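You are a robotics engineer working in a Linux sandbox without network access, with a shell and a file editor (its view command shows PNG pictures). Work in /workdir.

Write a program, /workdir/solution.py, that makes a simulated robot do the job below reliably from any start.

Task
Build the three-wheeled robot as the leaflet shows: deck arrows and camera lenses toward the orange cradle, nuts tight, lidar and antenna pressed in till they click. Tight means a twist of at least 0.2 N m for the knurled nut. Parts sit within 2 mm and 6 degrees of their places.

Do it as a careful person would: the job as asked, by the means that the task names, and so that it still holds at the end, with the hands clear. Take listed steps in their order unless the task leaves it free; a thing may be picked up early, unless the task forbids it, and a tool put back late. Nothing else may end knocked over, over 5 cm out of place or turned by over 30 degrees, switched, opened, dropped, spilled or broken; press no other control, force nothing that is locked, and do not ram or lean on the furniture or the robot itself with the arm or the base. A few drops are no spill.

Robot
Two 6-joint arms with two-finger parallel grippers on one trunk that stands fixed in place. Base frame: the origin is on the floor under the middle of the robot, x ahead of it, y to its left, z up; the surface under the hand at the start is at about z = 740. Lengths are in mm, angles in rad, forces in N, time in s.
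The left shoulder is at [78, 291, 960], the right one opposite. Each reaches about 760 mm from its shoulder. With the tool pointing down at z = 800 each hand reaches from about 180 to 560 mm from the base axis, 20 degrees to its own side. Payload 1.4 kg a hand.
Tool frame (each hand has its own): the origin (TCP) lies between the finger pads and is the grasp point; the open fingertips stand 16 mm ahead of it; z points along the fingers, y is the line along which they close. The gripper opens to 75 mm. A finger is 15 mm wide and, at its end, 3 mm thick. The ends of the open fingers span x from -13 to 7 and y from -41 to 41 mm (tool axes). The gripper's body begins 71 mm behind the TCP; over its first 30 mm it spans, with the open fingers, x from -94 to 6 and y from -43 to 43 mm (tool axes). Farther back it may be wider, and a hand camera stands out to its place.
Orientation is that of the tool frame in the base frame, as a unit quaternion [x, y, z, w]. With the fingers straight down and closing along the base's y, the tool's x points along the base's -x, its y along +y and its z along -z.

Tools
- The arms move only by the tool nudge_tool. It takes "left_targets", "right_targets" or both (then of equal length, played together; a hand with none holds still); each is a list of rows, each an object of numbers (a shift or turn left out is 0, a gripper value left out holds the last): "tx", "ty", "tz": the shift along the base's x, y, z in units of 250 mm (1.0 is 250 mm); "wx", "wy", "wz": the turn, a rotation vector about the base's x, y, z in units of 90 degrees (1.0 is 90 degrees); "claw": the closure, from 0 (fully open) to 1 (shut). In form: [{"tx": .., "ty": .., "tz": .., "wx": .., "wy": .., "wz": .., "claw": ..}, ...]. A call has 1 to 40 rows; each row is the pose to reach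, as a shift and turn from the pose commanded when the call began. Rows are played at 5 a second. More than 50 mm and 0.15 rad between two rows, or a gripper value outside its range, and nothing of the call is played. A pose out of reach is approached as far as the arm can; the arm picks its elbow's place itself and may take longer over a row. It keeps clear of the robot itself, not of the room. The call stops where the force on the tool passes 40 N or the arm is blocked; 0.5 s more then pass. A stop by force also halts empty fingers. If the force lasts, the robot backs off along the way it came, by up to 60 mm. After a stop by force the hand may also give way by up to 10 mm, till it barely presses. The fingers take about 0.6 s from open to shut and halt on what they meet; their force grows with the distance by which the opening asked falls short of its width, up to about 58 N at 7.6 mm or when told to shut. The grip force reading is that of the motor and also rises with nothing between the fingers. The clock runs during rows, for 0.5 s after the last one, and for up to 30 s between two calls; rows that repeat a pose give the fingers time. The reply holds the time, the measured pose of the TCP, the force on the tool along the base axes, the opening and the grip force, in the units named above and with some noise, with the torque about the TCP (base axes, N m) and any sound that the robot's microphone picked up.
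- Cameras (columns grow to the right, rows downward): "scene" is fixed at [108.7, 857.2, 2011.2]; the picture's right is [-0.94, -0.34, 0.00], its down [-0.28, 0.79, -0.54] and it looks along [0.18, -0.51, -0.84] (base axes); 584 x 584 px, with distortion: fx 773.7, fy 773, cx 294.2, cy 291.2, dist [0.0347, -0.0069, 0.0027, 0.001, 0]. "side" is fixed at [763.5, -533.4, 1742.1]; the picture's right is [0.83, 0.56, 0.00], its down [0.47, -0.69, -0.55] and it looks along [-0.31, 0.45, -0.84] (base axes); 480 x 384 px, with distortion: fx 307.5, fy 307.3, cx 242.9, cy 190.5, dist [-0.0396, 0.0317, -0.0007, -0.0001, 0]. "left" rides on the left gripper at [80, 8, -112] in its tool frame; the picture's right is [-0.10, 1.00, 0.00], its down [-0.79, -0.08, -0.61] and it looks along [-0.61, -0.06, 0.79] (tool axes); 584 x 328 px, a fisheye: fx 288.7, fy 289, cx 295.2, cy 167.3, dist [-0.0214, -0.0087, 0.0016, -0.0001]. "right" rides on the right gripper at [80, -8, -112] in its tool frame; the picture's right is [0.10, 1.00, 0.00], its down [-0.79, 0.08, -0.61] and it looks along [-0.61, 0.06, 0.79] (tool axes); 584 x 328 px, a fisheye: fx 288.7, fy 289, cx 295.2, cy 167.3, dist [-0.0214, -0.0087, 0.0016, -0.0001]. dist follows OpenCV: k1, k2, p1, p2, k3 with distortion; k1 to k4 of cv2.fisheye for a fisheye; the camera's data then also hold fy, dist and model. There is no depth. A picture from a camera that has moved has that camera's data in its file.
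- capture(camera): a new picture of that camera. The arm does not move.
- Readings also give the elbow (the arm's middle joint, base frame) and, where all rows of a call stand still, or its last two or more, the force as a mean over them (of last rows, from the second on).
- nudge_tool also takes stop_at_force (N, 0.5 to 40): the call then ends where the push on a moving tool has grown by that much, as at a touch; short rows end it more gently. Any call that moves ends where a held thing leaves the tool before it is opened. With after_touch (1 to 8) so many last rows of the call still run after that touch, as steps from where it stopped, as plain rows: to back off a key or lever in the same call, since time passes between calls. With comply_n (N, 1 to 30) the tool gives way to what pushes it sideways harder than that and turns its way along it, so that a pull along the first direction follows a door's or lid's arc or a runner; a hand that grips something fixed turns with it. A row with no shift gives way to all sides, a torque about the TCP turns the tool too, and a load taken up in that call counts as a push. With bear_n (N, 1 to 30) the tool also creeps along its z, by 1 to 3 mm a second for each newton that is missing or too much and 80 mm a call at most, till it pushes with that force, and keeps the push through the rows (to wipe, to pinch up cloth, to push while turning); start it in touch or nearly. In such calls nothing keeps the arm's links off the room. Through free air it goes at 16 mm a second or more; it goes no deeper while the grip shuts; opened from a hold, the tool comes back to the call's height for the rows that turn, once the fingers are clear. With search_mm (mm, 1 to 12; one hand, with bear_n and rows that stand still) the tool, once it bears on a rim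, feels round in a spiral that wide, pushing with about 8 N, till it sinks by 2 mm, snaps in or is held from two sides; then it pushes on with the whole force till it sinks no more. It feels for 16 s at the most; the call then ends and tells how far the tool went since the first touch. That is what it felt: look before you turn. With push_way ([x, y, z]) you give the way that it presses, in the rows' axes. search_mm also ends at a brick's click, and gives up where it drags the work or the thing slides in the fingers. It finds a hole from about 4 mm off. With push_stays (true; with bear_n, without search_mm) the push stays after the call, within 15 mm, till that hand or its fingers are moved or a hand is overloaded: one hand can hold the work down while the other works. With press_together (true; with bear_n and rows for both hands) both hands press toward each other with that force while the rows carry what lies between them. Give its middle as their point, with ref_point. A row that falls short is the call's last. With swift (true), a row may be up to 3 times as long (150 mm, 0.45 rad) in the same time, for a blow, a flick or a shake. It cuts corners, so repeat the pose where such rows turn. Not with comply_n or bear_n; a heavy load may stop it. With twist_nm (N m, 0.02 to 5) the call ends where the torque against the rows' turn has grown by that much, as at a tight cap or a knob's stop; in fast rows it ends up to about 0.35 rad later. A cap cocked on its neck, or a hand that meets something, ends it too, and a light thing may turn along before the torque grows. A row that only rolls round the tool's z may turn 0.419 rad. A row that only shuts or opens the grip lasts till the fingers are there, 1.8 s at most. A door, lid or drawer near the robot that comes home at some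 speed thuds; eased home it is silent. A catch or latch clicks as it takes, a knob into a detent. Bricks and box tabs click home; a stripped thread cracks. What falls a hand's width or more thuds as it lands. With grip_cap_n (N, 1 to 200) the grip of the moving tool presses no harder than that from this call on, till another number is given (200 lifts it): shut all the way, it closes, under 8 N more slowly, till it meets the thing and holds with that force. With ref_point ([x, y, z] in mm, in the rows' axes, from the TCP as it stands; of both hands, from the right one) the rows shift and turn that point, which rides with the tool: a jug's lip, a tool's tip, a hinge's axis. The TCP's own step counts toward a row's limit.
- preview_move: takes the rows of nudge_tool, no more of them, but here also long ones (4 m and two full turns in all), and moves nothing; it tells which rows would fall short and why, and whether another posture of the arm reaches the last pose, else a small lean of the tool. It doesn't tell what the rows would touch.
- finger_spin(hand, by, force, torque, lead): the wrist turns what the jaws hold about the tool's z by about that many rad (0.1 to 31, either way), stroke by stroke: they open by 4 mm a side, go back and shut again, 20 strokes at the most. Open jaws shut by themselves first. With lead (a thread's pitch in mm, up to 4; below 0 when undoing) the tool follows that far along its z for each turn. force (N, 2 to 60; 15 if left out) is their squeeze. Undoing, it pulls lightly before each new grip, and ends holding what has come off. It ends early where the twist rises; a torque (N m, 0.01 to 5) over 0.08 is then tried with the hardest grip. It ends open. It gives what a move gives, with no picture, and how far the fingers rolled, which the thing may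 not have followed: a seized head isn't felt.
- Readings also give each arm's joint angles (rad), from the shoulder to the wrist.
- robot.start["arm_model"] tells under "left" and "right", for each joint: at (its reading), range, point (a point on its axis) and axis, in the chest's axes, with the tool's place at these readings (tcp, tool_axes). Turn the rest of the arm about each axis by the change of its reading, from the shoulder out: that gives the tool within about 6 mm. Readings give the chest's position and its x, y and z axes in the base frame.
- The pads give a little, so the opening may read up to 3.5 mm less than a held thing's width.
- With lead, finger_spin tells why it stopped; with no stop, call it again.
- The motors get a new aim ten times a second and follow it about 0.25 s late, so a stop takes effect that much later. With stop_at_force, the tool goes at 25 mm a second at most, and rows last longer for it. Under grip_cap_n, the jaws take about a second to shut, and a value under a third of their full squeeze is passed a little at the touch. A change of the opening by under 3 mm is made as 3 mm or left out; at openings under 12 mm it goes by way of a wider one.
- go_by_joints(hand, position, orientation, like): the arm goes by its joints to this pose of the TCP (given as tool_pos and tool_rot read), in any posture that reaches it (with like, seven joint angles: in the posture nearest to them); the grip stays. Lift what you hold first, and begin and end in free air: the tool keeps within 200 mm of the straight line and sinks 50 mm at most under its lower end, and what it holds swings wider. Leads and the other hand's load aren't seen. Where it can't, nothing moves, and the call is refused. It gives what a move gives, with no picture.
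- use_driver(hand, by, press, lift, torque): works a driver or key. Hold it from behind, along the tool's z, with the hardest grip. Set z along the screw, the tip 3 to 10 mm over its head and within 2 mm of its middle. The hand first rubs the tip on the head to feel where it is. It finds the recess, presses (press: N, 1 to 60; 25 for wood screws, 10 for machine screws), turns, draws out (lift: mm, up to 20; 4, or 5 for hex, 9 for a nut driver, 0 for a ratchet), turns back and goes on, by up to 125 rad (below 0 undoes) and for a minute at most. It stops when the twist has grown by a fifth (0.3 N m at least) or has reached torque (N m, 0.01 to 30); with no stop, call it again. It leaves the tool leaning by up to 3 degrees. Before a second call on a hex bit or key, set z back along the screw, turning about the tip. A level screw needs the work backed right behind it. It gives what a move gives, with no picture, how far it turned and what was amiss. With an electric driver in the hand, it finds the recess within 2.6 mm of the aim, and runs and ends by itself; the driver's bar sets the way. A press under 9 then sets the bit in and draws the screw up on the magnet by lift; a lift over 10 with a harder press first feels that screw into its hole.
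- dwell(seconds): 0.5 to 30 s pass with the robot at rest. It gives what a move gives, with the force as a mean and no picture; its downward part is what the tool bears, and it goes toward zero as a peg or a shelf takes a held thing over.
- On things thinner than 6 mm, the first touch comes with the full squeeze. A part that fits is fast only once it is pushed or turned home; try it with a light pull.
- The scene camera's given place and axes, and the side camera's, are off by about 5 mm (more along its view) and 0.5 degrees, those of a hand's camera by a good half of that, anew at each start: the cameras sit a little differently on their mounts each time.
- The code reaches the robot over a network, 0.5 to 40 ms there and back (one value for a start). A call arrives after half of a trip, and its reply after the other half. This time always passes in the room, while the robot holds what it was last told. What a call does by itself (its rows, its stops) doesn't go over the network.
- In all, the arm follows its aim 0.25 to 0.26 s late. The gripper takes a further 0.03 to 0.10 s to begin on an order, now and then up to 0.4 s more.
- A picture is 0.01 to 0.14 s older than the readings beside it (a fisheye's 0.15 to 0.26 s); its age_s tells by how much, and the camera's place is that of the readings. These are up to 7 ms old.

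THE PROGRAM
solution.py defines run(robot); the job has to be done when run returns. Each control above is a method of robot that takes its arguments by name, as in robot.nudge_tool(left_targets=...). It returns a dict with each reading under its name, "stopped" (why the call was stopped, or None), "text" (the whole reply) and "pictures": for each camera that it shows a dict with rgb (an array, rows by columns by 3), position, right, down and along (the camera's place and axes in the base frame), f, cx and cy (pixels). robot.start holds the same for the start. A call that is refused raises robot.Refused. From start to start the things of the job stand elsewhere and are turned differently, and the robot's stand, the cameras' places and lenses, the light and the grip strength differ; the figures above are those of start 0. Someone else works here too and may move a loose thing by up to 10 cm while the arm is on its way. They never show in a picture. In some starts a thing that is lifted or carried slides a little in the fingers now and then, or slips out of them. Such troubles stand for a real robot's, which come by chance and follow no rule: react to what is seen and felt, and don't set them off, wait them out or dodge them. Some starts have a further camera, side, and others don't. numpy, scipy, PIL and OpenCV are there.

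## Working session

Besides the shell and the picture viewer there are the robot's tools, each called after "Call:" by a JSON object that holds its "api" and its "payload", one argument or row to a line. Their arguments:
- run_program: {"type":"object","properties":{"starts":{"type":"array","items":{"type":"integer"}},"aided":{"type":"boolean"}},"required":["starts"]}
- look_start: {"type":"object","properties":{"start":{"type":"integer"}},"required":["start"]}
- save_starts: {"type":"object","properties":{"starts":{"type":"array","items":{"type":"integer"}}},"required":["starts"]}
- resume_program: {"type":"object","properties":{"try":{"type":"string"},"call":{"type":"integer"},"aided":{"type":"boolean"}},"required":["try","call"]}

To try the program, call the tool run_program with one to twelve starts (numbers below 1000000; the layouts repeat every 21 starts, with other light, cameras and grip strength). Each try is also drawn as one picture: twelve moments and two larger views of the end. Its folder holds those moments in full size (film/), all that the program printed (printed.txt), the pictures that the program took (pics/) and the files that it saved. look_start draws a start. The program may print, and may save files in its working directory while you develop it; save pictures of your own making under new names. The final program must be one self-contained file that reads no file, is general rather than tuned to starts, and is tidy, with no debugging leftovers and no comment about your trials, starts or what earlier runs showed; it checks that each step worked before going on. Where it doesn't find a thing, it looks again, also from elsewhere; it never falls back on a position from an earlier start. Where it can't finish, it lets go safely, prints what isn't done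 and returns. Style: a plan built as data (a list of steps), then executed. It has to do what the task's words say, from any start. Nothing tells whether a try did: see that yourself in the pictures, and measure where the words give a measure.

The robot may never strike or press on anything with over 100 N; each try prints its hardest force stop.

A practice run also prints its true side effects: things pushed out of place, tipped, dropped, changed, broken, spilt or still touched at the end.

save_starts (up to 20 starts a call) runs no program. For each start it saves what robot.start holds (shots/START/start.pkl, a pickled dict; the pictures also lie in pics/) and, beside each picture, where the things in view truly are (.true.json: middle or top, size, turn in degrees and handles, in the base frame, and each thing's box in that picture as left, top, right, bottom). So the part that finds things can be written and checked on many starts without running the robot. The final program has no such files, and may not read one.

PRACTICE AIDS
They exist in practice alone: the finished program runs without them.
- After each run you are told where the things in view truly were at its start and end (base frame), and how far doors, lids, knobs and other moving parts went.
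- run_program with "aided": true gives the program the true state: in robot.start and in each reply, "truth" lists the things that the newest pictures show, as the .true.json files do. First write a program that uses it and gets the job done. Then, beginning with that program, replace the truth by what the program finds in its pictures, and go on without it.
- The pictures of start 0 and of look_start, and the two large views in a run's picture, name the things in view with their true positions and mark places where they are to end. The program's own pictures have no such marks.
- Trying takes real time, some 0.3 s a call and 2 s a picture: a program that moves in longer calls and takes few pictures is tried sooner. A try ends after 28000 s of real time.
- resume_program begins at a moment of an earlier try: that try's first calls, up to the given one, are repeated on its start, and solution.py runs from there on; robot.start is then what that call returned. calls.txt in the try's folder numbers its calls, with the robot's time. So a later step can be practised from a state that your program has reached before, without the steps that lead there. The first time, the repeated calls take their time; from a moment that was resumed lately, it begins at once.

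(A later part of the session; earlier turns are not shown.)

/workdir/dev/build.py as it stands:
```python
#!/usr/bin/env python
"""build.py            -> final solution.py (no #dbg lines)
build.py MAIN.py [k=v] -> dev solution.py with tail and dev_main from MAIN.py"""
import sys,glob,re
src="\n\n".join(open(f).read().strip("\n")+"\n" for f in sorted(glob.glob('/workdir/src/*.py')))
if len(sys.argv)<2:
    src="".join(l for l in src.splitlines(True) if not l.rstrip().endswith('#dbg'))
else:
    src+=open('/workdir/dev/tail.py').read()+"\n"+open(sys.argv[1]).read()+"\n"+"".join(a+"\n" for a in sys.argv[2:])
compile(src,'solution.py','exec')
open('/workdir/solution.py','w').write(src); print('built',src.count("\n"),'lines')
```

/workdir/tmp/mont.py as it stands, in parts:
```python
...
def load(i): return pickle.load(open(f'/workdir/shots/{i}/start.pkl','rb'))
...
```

```bash
cd /workdir && for d in runs/04[568]_*; do [ -f $d/notes.txt ] && echo $(basename $d) $(sed -n '/STEP 8/,/STEP 9/p' $d/notes.txt | grep "centre \|pressed\|verify" | sed 's/^\[[^]]*\] //; s/  */ /g' | awk '{gsub(/[][]/," "); if($1=="verify") printf "V %s %s | ",$5,$12; else printf "%s %s | ",$1,$4}'); done; python - <<'E'
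import json,glob
f=glob.glob('/workdir/shots/0/pics/*scene*.true.json')[0]
for t in json.load(open(f)): 
    if 'spacer' not in t['name']: print({k:v for k,v in t.items() if k!='box'})
E
```

```text
045_start274 centre -2.4 | pressed 0.84 | V 0.48 0.52 |
045_start275 centre -2.43 | pressed 0.12 | V -0.08 -0.29 |
045_start277 centre -3.12 | pressed -0.21 | V -0.34 -0.46 |
045_start278 centre -2.82 | pressed 0.38 | V 0.15 0.01 |
045_start280 centre -0.16 | V -0.14 -0.13 |
045_start282 centre -2.67 | pressed 0.37 | V 0.28 0.28 |
045_start283 centre -3.04 | pressed 0.01 | V -0.16 -0.25 |
045_start286 centre -3.26 | pressed -0.18 | V -0.15 -0.4 |
045_start288 centre -2.65 | pressed 0.1 | V -0.15 -0.41 |
045_start291 centre -3.11 | pressed -0.26 | V -0.34 -0.59 |
046_start294 centre -2.76 | pressed 0.19 | V -0.23 -0.46 |
046_start297 centre -1.47 | pressed 0.31 | V -0.18 -0.43 |
046_start300 centre -2.58 | pressed -0.3 | V -0.61 -0.9 |
046_start302 centre -2.98 | pressed 0.56 | V -0.24 -0.6 |
046_start306 centre -2.35 | pressed -0.38 | V -0.73 -1.76 |
046_start308 centre -2.74 | pressed 0.06 | V -0.08 -0.45 |
046_start310 centre -2.17 | pressed 0.19 | V -0.4 -0.82 |
046_start311 centre -0.36 | V -0.44 -0.47 |
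046_start314 centre -2.95 | pressed 0.45 | V 0.18 0.12 |
048_start316 centre -0.99 | V -0.65 -0.7 |
048_start320 centre -0.23 | V -0.05 -0.05 |
048_start322 centre -3.06 | pressed 0.03 | V -0.22 -0.37 |
048_start325 centre -2.79 | pressed -0.33 | V -0.76 -0.95 |
048_start330 centre -2.96 | pressed -0.3 | V -0.49 -0.75 |
048_start333 centre -2.23 | pressed -0.27 | V -0.46 -0.52 |
048_start334 centre -1.87 | pressed -0.35 | V -0.92 -2.02 |
048_start339 centre -1.39 | pressed 0.17 | V -0.48 -0.99 |
048_start343 centre -3.31 | pressed 0.14 | V 0.14 0.08 |
048_start346 centre -7.57 | pressed -4.38 | pressed -0.86 | V 0. -6.52 | V 0. -7.16 | V 0. -6.2 | centre -2.75 | pressed -0.93 | V -1.28 -1.38 |Traceback (most recent call last):
  File "<stdin>", line 4, in <module>
TypeError: string indices must be integers, not 'str'
```

```bash
cd /workdir && python dev/build.py && ls -ld --time-style=+%H:%M runs/048_start346 runs/048_start346/printed.txt && uptime && cat src/i_grasps.py | grep -v "#dbg"
```

```text
built 2791 lines
drwxr-xr-x 4 agent agent 4096 13:42 runs/048_start346
-rw-r--r-- 1 agent agent  224 13:41 runs/048_start346/printed.txt
 19:56:56 up  8:17,  0 users,  load average: 0.00, 0.00, 0.00
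# ---------------------------------------------------------------- grasps and moves

HOVER, DETOUR, GRAZE = 45.0, 2.5, -2.0
NUT_WIDTH, NUT_FREE, NUT_LIFT = 26.2, 37.5, 5.3
ACROSS = turn("z", np.pi / 2)
PAD = np.array([(4.9, 13.3), (-3.6, 13.3), (-22, -8), (4.9, -8)])
LOW_BALLS = np.array([(82, 0, -115, 18), (5, 0, 14.5, 1.5), (-3, 0, 14.5, 1.5), (-85, 0, -66, 14), (-44, 0, -165, 35)])
PINCHES = turn("y", np.pi - radians(np.arange(42, 63, 2))) @ shift(4.6, 0, -14.3)
# Tool poses of a hand that lies on its side, from the point on which the back of its lower fingertip rests.
PAW_OPENING = 56.0
PAWS = np.array([turn("y", np.pi - lean) @ turn("z", side * np.pi / 2) @ shift(-1, side * (PAW_OPENING + 5) / 2, -15.5)
                 for lean in radians(np.arange(50, 81, 5)) for side in (-1, 1)])
# Tool poses from a nut's foot, with the pads centred on the knurl and the fingertips just above the deck.
TWIRLS = np.array([shift(-4.3, 0, 4.5 + 16 * np.cos(lean) + 6.6 * np.sin(lean)) @ turn("y", np.pi - lean)
                   for lean in radians(np.arange(0, 61, 7.5))])

# Pairs of faces that the pads can take: the frame between them, whose y is the line of closing, their distance,
# their half sizes along x and z, and a cost for a poor hold or a poor view. A cylinder has one half size of 0.
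HANDLES = {
    "drive": [(np.eye(4), 35.1, 13.5, 14.4, 0),
              *((shift(30.8) @ turn("x", roll), 54, 9.5, 0, 0.7) for roll in radians(np.arange(-45, 46, 9)))],
    "short": [(np.eye(4), 14, 0, 15, 0), (SIDES[0], 30, 5, 5, 0)],
    "long": [(np.eye(4), 14, 0, 25, 0), (SIDES[0], 50, 5, 5, 0)],
    "lower": [(shift(-8.1, 0, 10) @ ACROSS, 42.4, 39, 6, 0), (shift(52.1, 0, 7.5) @ ACROSS, 40.4, 31, 3.5, 0),
              (shift(52.1, 0, 7.5), 62.4, 20, 3.5, 0), *((shift(-8.1, y, 10), 2.3, 12, 6, 2) for y in (-38.1, 38.1))],
    "upper": [*((shift(z=10.5) @ way, 37, 0, 6.5, 0) for way in ROUND[:12]),
              (shift(57.9, 0, 7.5) @ ACROSS, 30.3, 36, 3.5, 0)],
    "nut": [(shift(z=11.65), NUT_WIDTH, 0, 5.3, 0)],
    "battery": [(shift(z=15) @ ACROSS, 35.3, 35.5, 15, 0), (shift(z=15), 71, 17.6, 15, 0)],
    "computer": [(shift(z=8.35) @ ACROSS, 33, 27.6, 8.35, 0), (shift(z=8.35), 55.2, 16.5, 8.35, 0)],
    "stereo": [(shift(z=13.8) @ ACROSS, 23, 14, 13.8, 2.2), (shift(z=13.8), 65.1, 11.5, 13.8, 0)],
    "lidar": [(shift(z=32.8), 46.2, 0, 10.5, 0)],
    "antenna": [(shift(z=48), 8.3, 0, 20, 0)],
}


class Grasps:
    """The tool poses, in a part's frame, at which the pads hold it firmly and nothing else of the hand touches it."""

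    def __init__(self, kind):
        shape, found, pad = SHAPES[kind], [], ConvexHull(PAD).equations
        leans = turn("y", np.pi + radians(np.arange(-135, 136, 7.5)))
        for frame, width, half_x, half_z, poor in HANDLES[kind]:
            face = np.mgrid[-half_x:half_x + 0.1:1.5, 0:1, -half_z:half_z + 0.1:0.5].reshape(3, -1).T
            heights = np.linspace(-half_z, half_z, 2 * int(half_z / 6) + 3) if half_z else [0]
            anchors = [(0, 0, z) for z in heights]
            anchors += [(x, 0, half_z / 2) for x in (5 - half_x, half_x - 5) if half_x > 15]
            depths = shift(z=[-4.5, -8, -11.5] if half_x * half_z == 0 else [-7.5, -11])
            for depth, anchor in itertools.product(depths, pose(at=anchors)):
                tools = (anchor @ leans[:, None] @ HALF_TURNS @ depth).reshape(-1, 4, 4)
                points = carry(inverse(tools), face)[..., ::2]
                touch = (points @ pad[:, :2].T + pad[:, 2] < 0).all(-1)[..., None]
                count = touch.sum(1) + 1e-6
                middle = (points * touch).sum(1) / count
                extent = np.sqrt(((points - middle[:, None]) ** 2 * touch).sum((1, 2)) / count[:, 0])
                tools = frame @ tools
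                balls = placed(tools, hand_balls("left", width + 5))
                gap = (shape.distance(balls[..., :3].reshape(-1, 3)).reshape(len(tools), -1) - balls[..., 3]).min(1)
                lever = norm(tools[:, :3, 3] + 7 * tools[:, :3, 2] - shape.middle, axis=1)
                cost = ((3.5 / np.maximum(extent, 0.1)) ** 2 + (lever / 40) ** 2 + (max(width - 55, 0) / 9) ** 2
                        + 2 * abs(frame[2, 1]) + poor)
                found += [(tools[k], width, cost[k]) for k in np.flatnonzero((extent > 1.9) & (gap > 0.5))]
        tools, widths, costs = (np.array(column) for column in zip(*found))
        signs = ((KINDS[kind].turns[:, None] @ tools) * np.sqrt(np.arange(2, 18)).reshape(4, 4)).sum((2, 3)).min(0)
        unlike = np.unique(signs.round(5), return_index=True)[1]
        self.tools, self.widths, self.costs = tools[unlike], widths[unlike], costs[unlike]


@dataclass
class Move:
    """One pick and one put of a part: at its seat if final, else on the bench."""
    arm: Arm
    grasp: np.ndarray
    width: float
    target: np.ndarray
    final: bool


@dataclass
class Stroke:
    """A turn of the hand round a nut: its first pose from the nut's foot, the angle, and where on that it comes down.

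    On the way back the open fingers are lifted so as to pass over whatever stands beside the nut.
    """
    arm: Arm
    first: np.ndarray
    span: float
    entry: float
    lift: float


class Planner:
    """Chooses hand and grasp for taking a part to its seat, or to a spot on the bench from which that is easier."""

    def __init__(self, rig):
        self.rig, self.sight, self.grasps = rig, rig.sight, {kind: Grasps(kind) for kind in HANDLES}

    def costs(self, body, frames, grasps, widths, rise=HOVER, careful=True, stretch=8):
        """For each arm, part frame and grasp, how awkward it is to come down on the part from that far above."""
        tools = frames[:, None] @ grasps
        low = (tools[..., 2, :] @ np.c_[LOW_BALLS[:, :3], np.ones(len(LOW_BALLS))].T - LOW_BALLS[:, 3]).min(-1)
        index = np.nonzero((low > BENCH + GRAZE) & (tools[..., 2, 2] < 0.05) & (abs(tools[..., 2, 1]) < 0.7))
        costs = np.full((2, *tools.shape[:2]), np.inf)
        for arm, cost in zip(self.rig.arms.values(), costs):
            ends = arm.joints_for(shift(z=[0, rise])[:, None] @ tools[index])
            cost[index] = arm.strain(ends).mean(0) + 0.8 * (1 + tools[index][:, 2, 2]) + 2 * tools[index][:, 2, 1] ** 2
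            elbow = np.nan_to_num(ends[..., 2]).min(0)
            cost[index] += stretch * (np.maximum(1.05 - elbow, 0) ** 2 + np.maximum(1.4 - elbow, 0) ** 2 / 25)
            if careful:
                space, gaps = Space(arm, skip=[body]), np.where(np.isfinite(cost), FAR, GRAZE)
                heights = rise * np.linspace(0, 1, 3 + int(rise / 40)) ** 1.5
                for height, width in itertools.product(heights, set(widths)):
                    clear = np.argwhere((gaps > GRAZE) & (widths == width))
                    for first in range(0, len(clear), 250):
                        chunk = tuple(clear[first:first + 250].T)
                        postures = arm.joints_for(backed(tools[chunk], height))
                        found = space.clearance(postures, min(width + 7, OPEN), loaded=False)
                        gaps[chunk] = np.minimum(gaps[chunk], np.nan_to_num(found, nan=GRAZE))
                cost += np.where(gaps > GRAZE, np.maximum(6 - gaps, 0) ** 2 / 14 + 8 * np.maximum(1 - gaps, 0), np.inf)
        return costs

    def stances(self, body):
        """The ways to put the part on the bench: upright, and also on its nearest side if it is not upright now."""
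        known, frame = KINDS[body.kind], self.sight.where(body)
        stances = ROUND[:max(len(ROUND) // len(known.turns), 1)] @ known.stances[0]
        if body.kind not in DECKS and (frame @ known.turns)[:, 2, 2].max() < 0.7:
            ups = np.array(SIDES)[:, 2, :3]
            side = (ups @ frame[2, :3] - np.ptp(body.shape.corners @ ups.T, axis=0) / 100).argmax()
            stances = np.concatenate([stances, ROUND[::3] @ SIDES[side]])
        stances = stances @ shift(*-body.shape.middle)
        return shift(z=-carry(stances, body.shape.corners)[..., 2].min(1)) @ stances

    def spots(self, body):
        """Part frames at free places, indexed by place and stance, then by turns that don't matter; and their costs."""
        sight, shape, turns, stances = self.sight, body.shape, KINDS[body.kind].turns, self.stances(body)
        places = np.mgrid[215:620:13, -600:600:13, 0:1].reshape(3, -1).T + np.r_[sight.random.uniform(0, 13, 2), BENCH]
        if body.kind in DECKS:
            on_racks = DECK_RACKS.repeat(40, 0) + sight.random.uniform(-1, 1, (80, 3)) * (28, 24, 0)
            places[:80] = carry(sight.station, on_racks)
        reach = norm(carry(stances, shape.edge_points)[..., :2], axis=2).max()
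        disc = np.mgrid[-96:97:12, -96:97:12, 9:10].reshape(3, -1).T
        disc = np.vstack([disc[norm(disc[:, :2], axis=1) < reach], *carry(ROUND, [(reach, 0, 9), (reach, 0, 60)])])
        balls = placed(pose(at=places), np.c_[disc, np.zeros(len(disc))])
        room = Space(self.rig.arms["left"], skip=[body]).gaps(balls, floor=1).min(1)
        room[:80] *= 2 if body.kind in DECKS else 1
        room[~sight.on_bench(places, reach + 25)] = 0
        far = np.array([norm((places - arm_base(hand))[:, :2], axis=1) for hand in HANDS])
        chosen, free = [], room > 6.5
        for distance in [far.max(0), *far] * 6:
            if free.any():
                chosen.append(np.where(free, abs(distance - 400) / 10 - np.minimum(room, 25), np.inf).argmin())
                free &= norm(places - places[chosen[-1]], axis=1) > 30 + 3 * len(chosen)
        frames = pose(at=places[chosen])[:, None, None] @ stances[:, None] @ turns
        return frames.reshape(-1, len(turns), 4, 4), np.repeat(np.maximum(25 - room[chosen], 0) / 15, len(stances))

    def plan(self, body, seats, seat_costs, rise, whim):
        """The first move of the cheapest way to any of these seat frames; None if there is no way from where it is.

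        The costs of the picks are blurred by the whim, so that a further try is not the same as the last.
        """
        grasps, turns = self.grasps[body.kind], KINDS[body.kind].turns
        picks = self.costs(body, self.sight.where(body) @ turns, grasps.tools, grasps.widths)
        picks += whim * self.sight.random.random(picks.shape) + whim * self.sight.random.random((2, 1, 1))
        puts = self.costs(body, seats, grasps.tools, grasps.widths, rise, stretch=50) + seat_costs[..., None]
        ranks = [(costs.min((0, 1)) + grasps.costs) for costs in (picks, puts)]
        if not np.isfinite(ranks[0]).any():
            return None
        direct = (picks.min(1) + puts.min(1)).min(0) + grasps.costs
        chosen = np.unique([np.argsort(rank)[:150] for rank in (*ranks, direct)])
        picks, puts, effort = picks[..., chosen], puts[..., chosen], grasps.costs[chosen]
        tools, widths = grasps.tools[chosen], grasps.widths[chosen]
        taken, seated = picks.min(1) + effort, puts.min(1)
        onward = seated
        if (taken + seated).min() >= ranks[0].min() + ranks[1].min() + DETOUR:
            spots, spot_costs = self.spots(body)
            rests, checked = np.zeros((2, len(spots), len(chosen))), {}
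            for spot, frames in enumerate(spots):
                rests[:, spot] = self.costs(body, frames, tools, widths, careful=False).min(1)
            while len(spots):
                onward = seated
                for _ in range(2):
                    values = (rests + (onward + effort)[:, None]).min((0, 2)) + spot_costs + DETOUR
                    detours = rests + values[:, None]
                    onward = np.minimum(seated, detours.min(1))
                side, grasp = np.unravel_index((taken + onward).argmin(), taken.shape)
                spot = detours[side, :, grasp].argmin()
                if spot in checked or seated[side, grasp] <= onward[side, grasp]:
                    break
                checked[spot] = self.costs(body, spots[spot], tools, widths)
                rests[:, spot] = checked[spot].min(1)
        total = taken + onward
        if not np.isfinite(total).any():
            return None
        side, grasp = np.unravel_index(total.argmin(), total.shape)
        final = seated[side, grasp] <= onward[side, grasp]
        target = seats[puts[side, :, grasp].argmin()] if final else spots[spot, checked[spot][side, :, grasp].argmin()]
        spun = turns[picks[side, :, grasp].argmin()]
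        return Move(self.rig.arms[HANDS[side]], spun @ tools[grasp], widths[grasp], target @ inverse(spun), final)

    def stroke(self, body, seat, whim):
        """A long and easy clockwise turn of the nut; the whim makes it another one."""
        frames, arms = pose(at=seat[:3, 3]) @ np.tile(ROUND[::-1], (2, 1, 1)), list(self.rig.arms.values())
        starts, turns, returns, entries = (
            self.costs(body, shift(z=lift) @ frames, TWIRLS, np.full(len(TWIRLS), width), rise, stretch=stretch)
            for lift, width, rise, stretch in (
                (0, NUT_FREE - 1, 8, 0), (0, NUT_WIDTH - 5, 8, 100),
                (NUT_LIFT, NUT_FREE - 6, 8, 100), (NUT_LIFT, NUT_FREE - 6, HOVER + 8, 8)))
        rolls = np.array([arm.joints_for(frames[:, None] @ TWIRLS)[..., 5] for arm in arms])
        costs = np.where(abs(rolls) < 1.27, (turns + returns) / 2, np.inf) + 30 * (TWIRLS[:, 2, 2] > -0.68)
        costs += whim * self.sight.random.random((2, 1, len(TWIRLS)))
        best, starts = (np.inf, None), np.minimum(starts, 30)
        for count in range(2, 11 - 2 * whim):
            start, whole, downs = (sliding_window_view(part, count + 1, 1) for part in (starts, costs, entries))
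            downs = downs + abs(np.arange(count + 1) - count / 2) / 2
            effort = (start[..., :3].mean(-1) + whole.mean(-1) + downs.min(-1) / 4 + 7) / count
            choice = np.unravel_index(effort.argmin(), effort.shape)
            if effort[choice] < best[0]:
                best = effort[choice], (*choice, count * radians(15), downs[choice].argmin() * radians(15))
        if not best[1]:
            raise Trouble(f"no hand can turn the {body.name}")
        side, start, lean, span, entry = best[1]
        arm, first = arms[side], ROUND[-1 - start % len(ROUND)] @ TWIRLS[lean]
        postures = arm.joints_for(pose(at=seat[:3, 3]) @ turn("z", np.linspace(0, -span, 30)) @ first)
        space = Space(arm, skip=[body])
        gap = min(space.clearance(postures, NUT_FREE + more, loaded=False).min() for more in (0, 4, 8))
        return Stroke(arm, first, span, entry, NUT_LIFT * (gap < 2.5))

    def haul(self, body, whim):
        """The arm, a pinch on the part's near end however askew, its width, and a free way to drag it nearer."""
        frame, tools, sizes = self.sight.where(body), [], []
        points = carry(frame, body.shape.edge_points)
        heights = BENCH + np.maximum(np.array([0.6, 0.75, 0.9]) * np.ptp(points[:, 2]), 13)
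        headings = turn("z", radians(np.arange(-90, 91, 6)))
        for heading, bite, height in itertools.product(headings, (5, 7, 9, 12, 16), heights):
            along, across = (points @ heading[:3, :2]).T
            tip = along[abs(across - (across.max() + across.min()) / 2) > np.ptp(across) / 2 - 0.7].min() + bite
            low, high = np.percentile(across[along < tip + 4], (0, 100))
            if high - low < OPEN - 7:
                tools += list(heading @ shift(tip, (low + high) / 2, height) @ PINCHES)
                sizes += [(4 * np.ceil((high - low) / 4), bite)] * len(PINCHES)
        tools, (widths, bites) = np.reshape(tools, (-1, 4, 4)), np.reshape(sizes, (-1, 2)).T
        costs = self.costs(body, UPRIGHT, tools, widths, stretch=2)[:, 0]
        costs += 120 / bites + (np.maximum(widths - 52, 0) / 7) ** 2
        if not np.isfinite(costs).any():
            return None
        side, best = np.unravel_index((costs + whim * self.sight.random.random(costs.shape)).argmin(), costs.shape)
        arm = self.rig.arms[HANDS[side]]
        ways, costs = self.ways(arm, body)
        stages = pose(at=ways[:, None] * np.linspace(0.25, 1, 4)[:, None]).reshape(-1, 4, 4)
        efforts = self.costs(body, stages, tools[[best]], widths[[best]], 10, stretch=0)[side].reshape(len(ways), -1)
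        way = ways[(costs + np.minimum(efforts, 100).mean(1)).argmin()]
        return arm, inverse(frame) @ tools[best], widths[best], way

    def ways(self, arm, body):
        """Ways over the bench that bring the part nearer to the arm, and their costs."""
        frame = self.sight.where(body)
        points, middle = carry(frame, body.shape.edge_points), carry(frame, body.shape.middle)
        out, ball = arm.outward(middle), np.r_[middle, norm((points - middle)[:, :2], axis=1).max()]
        ways = carry(turn("z", radians(np.arange(-75, 76, 15))), np.outer((-35, -55, -80), out)).reshape(-1, 3)
        stages = pose(at=ways[:, None] * np.linspace(0.25, 1, 4)[:, None])
        room = Space(arm, skip=[body]).gaps(placed(stages, ball[None]), floor=1)
        return ways, np.maximum(8 - room, 0).max((1, 2)) + ways @ out / 4

    def paw(self, body, whim):
        """The arm, a tool pose at which one finger rests on the part's top, and a free way to draw it nearer."""
        frame, choices = self.sight.where(body), []
        middle, top = carry(frame, body.shape.middle), carry(frame, body.shape.corners)[:, 2].max()
        for arm in self.rig.arms.values():
            out, (ways, costs), space = arm.outward(middle), self.ways(arm, body), Space(arm, skip=[body])
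            spots = np.r_[middle[:2], top] - np.outer((0, 5, 10, 15), out)
            solid = body.shape.distance(carry(inverse(frame), spots - 3 * UP - 7 * out)) < 0.5
            headings = turn("z", np.arctan2(out[1], out[0]) + radians([-12, 0, 12]))
            for spot, heading in itertools.product(spots[solid] if solid.any() else spots[:1], headings):
                tools = pose(at=spot) @ heading @ PAWS
                for tool in tools[np.isfinite(arm.strain(arm.joints_for(tools)))]:
                    postures = arm.joints_for(pose(at=[[HOVER * UP, 0 * UP, way / 2, way] for way in ways]) @ tool)
                    gaps = np.nan_to_num(space.clearance(postures.reshape(-1, 6), PAW_OPENING), nan=GRAZE)
                    gaps = gaps.reshape(len(ways), -1).min(1)
                    total = costs + np.where(gaps > 0, np.maximum(14 - gaps, 0) ** 2 / 8, np.inf)
                    total += arm.strain(postures).max(1) + norm((spot - middle)[:2]) / 10
                    total += whim * self.sight.random.random()
                    choices.append((total.min(), arm, inverse(frame) @ tool, ways[total.argmin()]))
        cost, *choice = min(choices, key=lambda choice: choice[0], default=[np.inf])
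        return choice if np.isfinite(cost) else None

    def spot_for(self, arm):
        """Where the arm can set down what it holds."""
        body = arm.load
        spots, spot_costs = self.spots(body)
        frames, grasp, side = spots.reshape(-1, 4, 4), inverse(self.sight.belief.values[body]), HANDS.index(arm.hand)
        for careful in (True, False):
            costs = self.costs(body, frames, grasp[None], np.array([arm.opening]), careful=careful)[side, :, 0]
            if np.isfinite(costs).any():
                return frames[(costs + spot_costs.repeat(spots.shape[1])).argmin()]
        raise Trouble(f"there is no place to set the {body.name} down")
```

```bash
cd /workdir && python - <<'E'
import json,glob
f=glob.glob('/workdir/shots/0/pics/*scene*.true.json')[0]
d=json.load(open(f)); d=d['things'] if 'things' in d else list(d.values())[0]
for t in d:
    if 'spacer' not in t['name'] and 'drive' not in t['name']: print({k:v for k,v in t.items() if k in('name','centre','size')})
for s,a,b in((322,1130,1290),(325,440,800)):
    L=[l.split() for l in open(f'runs/047_start{s}/calls.txt')]
    print(s,' '.join((f"\n[{l[0]} {l[1]}]" if int(l[0])%40==0 else '')+{'nudge_tool':'n','dwell':'','capture':'C','go_by_joints':'G'}[l[3]] for l in L[a:b]).replace('  ',' '))
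E
```

```text
{'name': 'lower deck', 'centre': [481.0, 221.0, 760.0], 'size': [172.0, 172.0, 17.0]}
{'name': 'upper deck', 'centre': [524.0, -273.0, 761.0], 'size': [172.0, 172.0, 18.0]}
{'name': 'robot battery', 'centre': [495.0, 382.0, 755.0], 'size': [72.0, 36.0, 30.0]}
{'name': 'robot computer', 'centre': [642.0, 330.0, 751.0], 'size': [56.0, 34.0, 22.0]}
{'name': 'stereo camera', 'centre': [333.0, -400.0, 754.0], 'size': [66.0, 24.0, 28.0]}
{'name': 'knurled nut', 'centre': [495.0, -504.0, 748.0], 'size': [27.0, 27.0, 17.0]}
{'name': 'knurled nut', 'centre': [331.0, -527.0, 748.0], 'size': [27.0, 27.0, 17.0]}
322 n n C n C n n C C n n n n n n n n n n n n n n n n n 
[1160 1977.7]n C n C n C n n n n n n n C n C n n C C n n n n n n n n n n n n n n 
[1200 2035.6]n n n n n C n C n C n C n n n n n n n n C n C n C n C n C n 
[1240 2102.3]C n C n C n n n n C n C n n n n n C n C n C n C n C n C n 
[1280 2168.9]C n C n C n n n n
325 n n n n n n n n n n n C C n n n n n n n n C C n n n n n n n n n n C C n 
[480 768.2] C n C n n n C n C n n n n n n n C n C n n C C n n n n n n n n n n 
[520 831.3]n n n n n n n C C n n n n C C n n n n n n n n C C n n n n n n n n n n C 
[560 888.6]C n n C n C n C n C n C n C n C n C n C n n C n C n C n 
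[600 954.3] C n C n C C n C n C n C n C n C n n C n C n C n C n C 
[640 1017.4]n C C n C n C n C n C n C n n C n C n C n C n C n C C n 
[680 1083.0] C n C n C n C n C n C n C n C n n C n C n C n C n C n 
[720 1143.4] C C n C n C n C n C n C n n n n n n C n n n C n n n n n C n 
[760 1210.1]C n C n C n C n n C n C n n n n n n n n n n n n C n n n C n n n n 
[800 1280.3]n
```

```bash
cd /workdir && python - <<'E'
for s,a,b in((322,1204,1505),(325,800,900)):
    L=[l.split() for l in open(f'runs/047_start{s}/calls.txt')]
    out=[]
    for k in range(a,b):
        l=L[k]; dt=float(l[1])-float(L[k-1][1])
        if l[3]=='nudge_tool': out.append(f"{dt:.1f}")
        elif l[3]!='dwell': out.append({'capture':'C','go_by_joints':'G'}[l[3]])
    print(s,' '.join(out))
E
for s in 322 343; do W=130 ./n 048_start$s "  rub\|checkpoint\|doubt\|TEXT" | sed -n '/STEP 18/,$p' | head -14; done
printf 'def run(robot):\n    print(robot.dwell(seconds=0.5)["t"])\n' > solution.py
```

```text
322 C 4.6 C 5.1 C 1.4 C 2.3 0.7 1.4 2.3 0.8 1.3 2.4 2.6 C 4.9 C 3.2 C 5.7 C 5.7 C 5.3 C 8.7 C 1.7 C 1.7 0.7 1.7 2.3 C 8.1 C 1.9 1.6 0.7 1.0 2.4 C 2.0 C 5.0 C 3.0 C 2.0 C 4.8 C 5.7 C 5.3 C 1.5 C 1.7 0.9 1.2 2.3 0.9 1.1 2.4 3.7 C 5.4 C 2.7 C 5.4 C 1.5 C 1.2 1.0 1.1 1.2 1.9 1.0 1.1 1.2 2.3 2.6 2.7 C 1.4 C 1.8 1.0 1.1 1.2 2.3 2.6 2.7 C 1.4 C 1.6 1.0 1.1 1.2 2.3 2.6 2.7 C 1.4 C 1.4 2.2 1.1 0.8 1.1 1.0 2.3 2.6 2.7 C 1.5 C 2.1 0.7 1.2 1.1 2.4 2.6 2.7 C 1.7 C 1.0 1.8 0.9 1.2 0.9 2.4 2.5 2.8 C 1.6 C 2.0 0.7 1.2 1.1 2.4 2.6 2.7 C 1.7 C 1.6 0.9 1.2 1.1 2.6 2.6 2.6 C 1.5 C 1.3 1.1 2.0 1.0 1.2 0.9 2.4 2.5 2.7 C 1.5 C 1.9 0.7 1.1 1.0 2.4 2.5 2.7 C 1.4 C 1.6 1.0 1.1 1.7 2.3 2.6 2.9 C 1.4 C 1.8 1.0 1.1 1.1 2.4 2.6 2.9 C 1.6 C 1.9 0.9 1.2 0.9 2.4 2.5 2.9 C 1.7 C 1.7 0.9 1.2 0.9 2.4 2.5 2.9 C 1.7 C 1.1 1.3 2.2 0.9 1.1 1.2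 2.3 2.6 2.9 C 1.6 C 2.1 0.9 1.2 1.1 2.4 2.5
325 C 4.6 C 2.1 C 5.5 4.1 C 4.1 C 4.5 C 7.7 C 1.3 C 1.5 1.1 1.3 1.2 2.7 0.9 1.7 1.7 1.1 1.4 1.3 1.5 1.6 1.7 1.5 C 2.2 1.5 1.4 1.3 1.5 1.8 1.7 1.9 C 2.0 3.2 1.3 1.3 1.5 1.6 1.9 1.1 1.2 2.3 C 4.1 C 5.8 C 5.4 C 5.4 C 6.0 3.9 C 3.2 C 5.6 C 9.1 C 4.6 C 6.8 C 8.3 C 1.2 C
[1091 3884s] === STEP 18 stereo
[1094 3887s] face -1.00 -0.13 0.69 [-149.46 -9.7 154.42]
[1094 3887s] plan stereo direct 3.59 best 3.59 pick 1.96 seat 1.94
[1094 3887s] move right 23.00 True [ 467.72 -127.84 858.71] [ 16.9 36.59 108.26 37.6 6.5 101.15] [ 25.37 45.82 62.45 69.57 -7.33 -
[1097 3890s] relocate (stereo) ([ 398.63 -176.62 739.36])
[1106 3902s] face -1.00 0.02 0.67 [-145.22 0.45 -120.69]
[1106 3903s] plan stereo direct inf best inf pick 1.88 seat 1.94
[1106 3903s] haul right bite 16.00 width 48.00 lean 42.00 [ 8.92 26.95 138.05 -16.26 -28.33 -36.67]
[1113 3910s] pick miss [-0.19 -0.34 -0.78 0.19 0.13 0.32] above 24.78 opening 64.00
[1115 3912s] pinched 23.20 48.00
[1119 3916s] relocate (stereo) ([ 322.66 -207.35 767.15])
[1163 3959s] face -1.00 -0.14 0.64 [-135.13 4.11 161.58]
[1163 3959s] plan stereo direct 3.58 best 3.58 pick 1.57 seat 1.93
[1163 3959s] move right 23.00 True [ 467.93 -127.93 858.55] [ 23.76 31.17 119.55 30.89 -0.75 -30.19] [ 17.74 40.44 72.96 67.75 -0.
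[1105 3988s] === STEP 18 stereo
[1108 3991s] face -1.00 -0.11 0.73 [-158.67 1.38 150.25]
[1108 3991s] plan stereo direct 3.46 best 3.46 pick 1.88 seat 1.93
[1108 3991s] move right 23.00 True [ 466.39 -122.53 858.75] [ 17.2 35.99 108.75 37.42 7.04 101.38] [ 25.41 45.48 62.66 69.66 -7.46
[1115 3998s] pick miss [-0.83 -0.14 1.16 -0.23 -0.02 -0.11] above 19.05 opening 36.00
[1117 3999s] gripped 23.20 23.00 50.50
[1120 4004s] see (0.76) 2.27 0.72
[1120 4004s] see (0.80) 3.83 0.73
[1120 4004s] see (0.59) 23.03 0.34
[1123 4013s] see (0.00) 0.00 0.30
[1123 4013s] see (0.00) 0.00 0.30
[1123 4013s] see (0.00) 0.00 0.30
[1125 4020s] hover [-8.42 0.27 9.74 -1.56 4.26 -0.05]
[1128 4022s] see (0.46 0.70) 4.51 0.53
```

Call:
{"api": "resume_program", "payload": {
  "try": "047_start325",
  "call": 2
}}

```text
start 325: the program ran to its end; ended at 6 s after 1 calls; force stops 0; side effects: none; picture: runs/049_start325/film.png
truly, at the start (base frame, mm): drive unit middle [391.0, 440.0, 771.0], turned 180.0 degrees; drive unit middle [517.0, 462.0, 761.0], turned -23.0 degrees; drive unit middle [465.0, 352.0, 761.0], turned -2.0 degrees; short spacer middle [368.0, 99.0, 755.0], turned -31.0 degrees; short spacer middle [461.0, -267.0, 755.0], turned -93.0 degrees; short spacer middle [457.0, -365.0, 755.0], turned 46.0 degrees; long spacer middle [450.0, -179.0, 765.0], turned 168.0 degrees; long spacer middle [610.0, -255.0, 747.0], turned -25.0 degrees; long spacer middle [350.0, -192.0, 771.0], turned -154.0 degrees; lower deck middle [623.0, 302.0, 760.0], turned -179.0 degrees; upper deck middle [570.0, -155.0, 761.0], turned -90.0 degrees; robot battery middle [778.0, 411.0, 755.0], turned 47.0 degrees; robot computer middle [631.0, 490.0, 751.0],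 turned -46.0 degrees; stereo camera middle [344.0, -408.0, 754.0], turned 128.0 degrees; knurled nut middle [430.0, -73.0, 748.0], turned -48.0 degrees; knurled nut middle [446.0, -122.0, 748.0], turned -88.0 degrees
truly, at the end (base frame, mm): drive unit middle [391.0, 440.0, 771.0], turned 180.0 degrees; drive unit middle [517.0, 462.0, 761.0], turned -23.0 degrees; drive unit middle [465.0, 352.0, 761.0], turned -2.0 degrees; short spacer middle [368.0, 99.0, 755.0], turned -31.0 degrees; short spacer middle [461.0, -267.0, 755.0], turned -93.0 degrees; short spacer middle [457.0, -365.0, 755.0], turned 46.0 degrees; long spacer middle [450.0, -179.0, 765.0], turned 168.0 degrees; long spacer middle [610.0, -255.0, 747.0], turned -25.0 degrees; long spacer middle [350.0, -192.0, 771.0], turned -154.0 degrees; lower deck middle [623.0, 302.0, 760.0], turned -179.0 degrees; upper deck middle [570.0, -155.0, 761.0], turned -90.0 degrees; robot battery middle [778.0, 411.0, 755.0], turned 47.0 degrees; robot computer middle [631.0, 490.0, 751.0], turned -46.0 degrees; stereo camera middle [344.0, -408.0, 754.0], turned 128.0 degrees; knurled nut middle [430.0, -73.0, 748.0], turned -48.0 degrees; knurled nut middle [446.0, -122.0, 748.0], turned -88.0 degrees
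5.8
```

```bash
cd /workdir && python dev/build.py
```

```text
built 2791 lines
```

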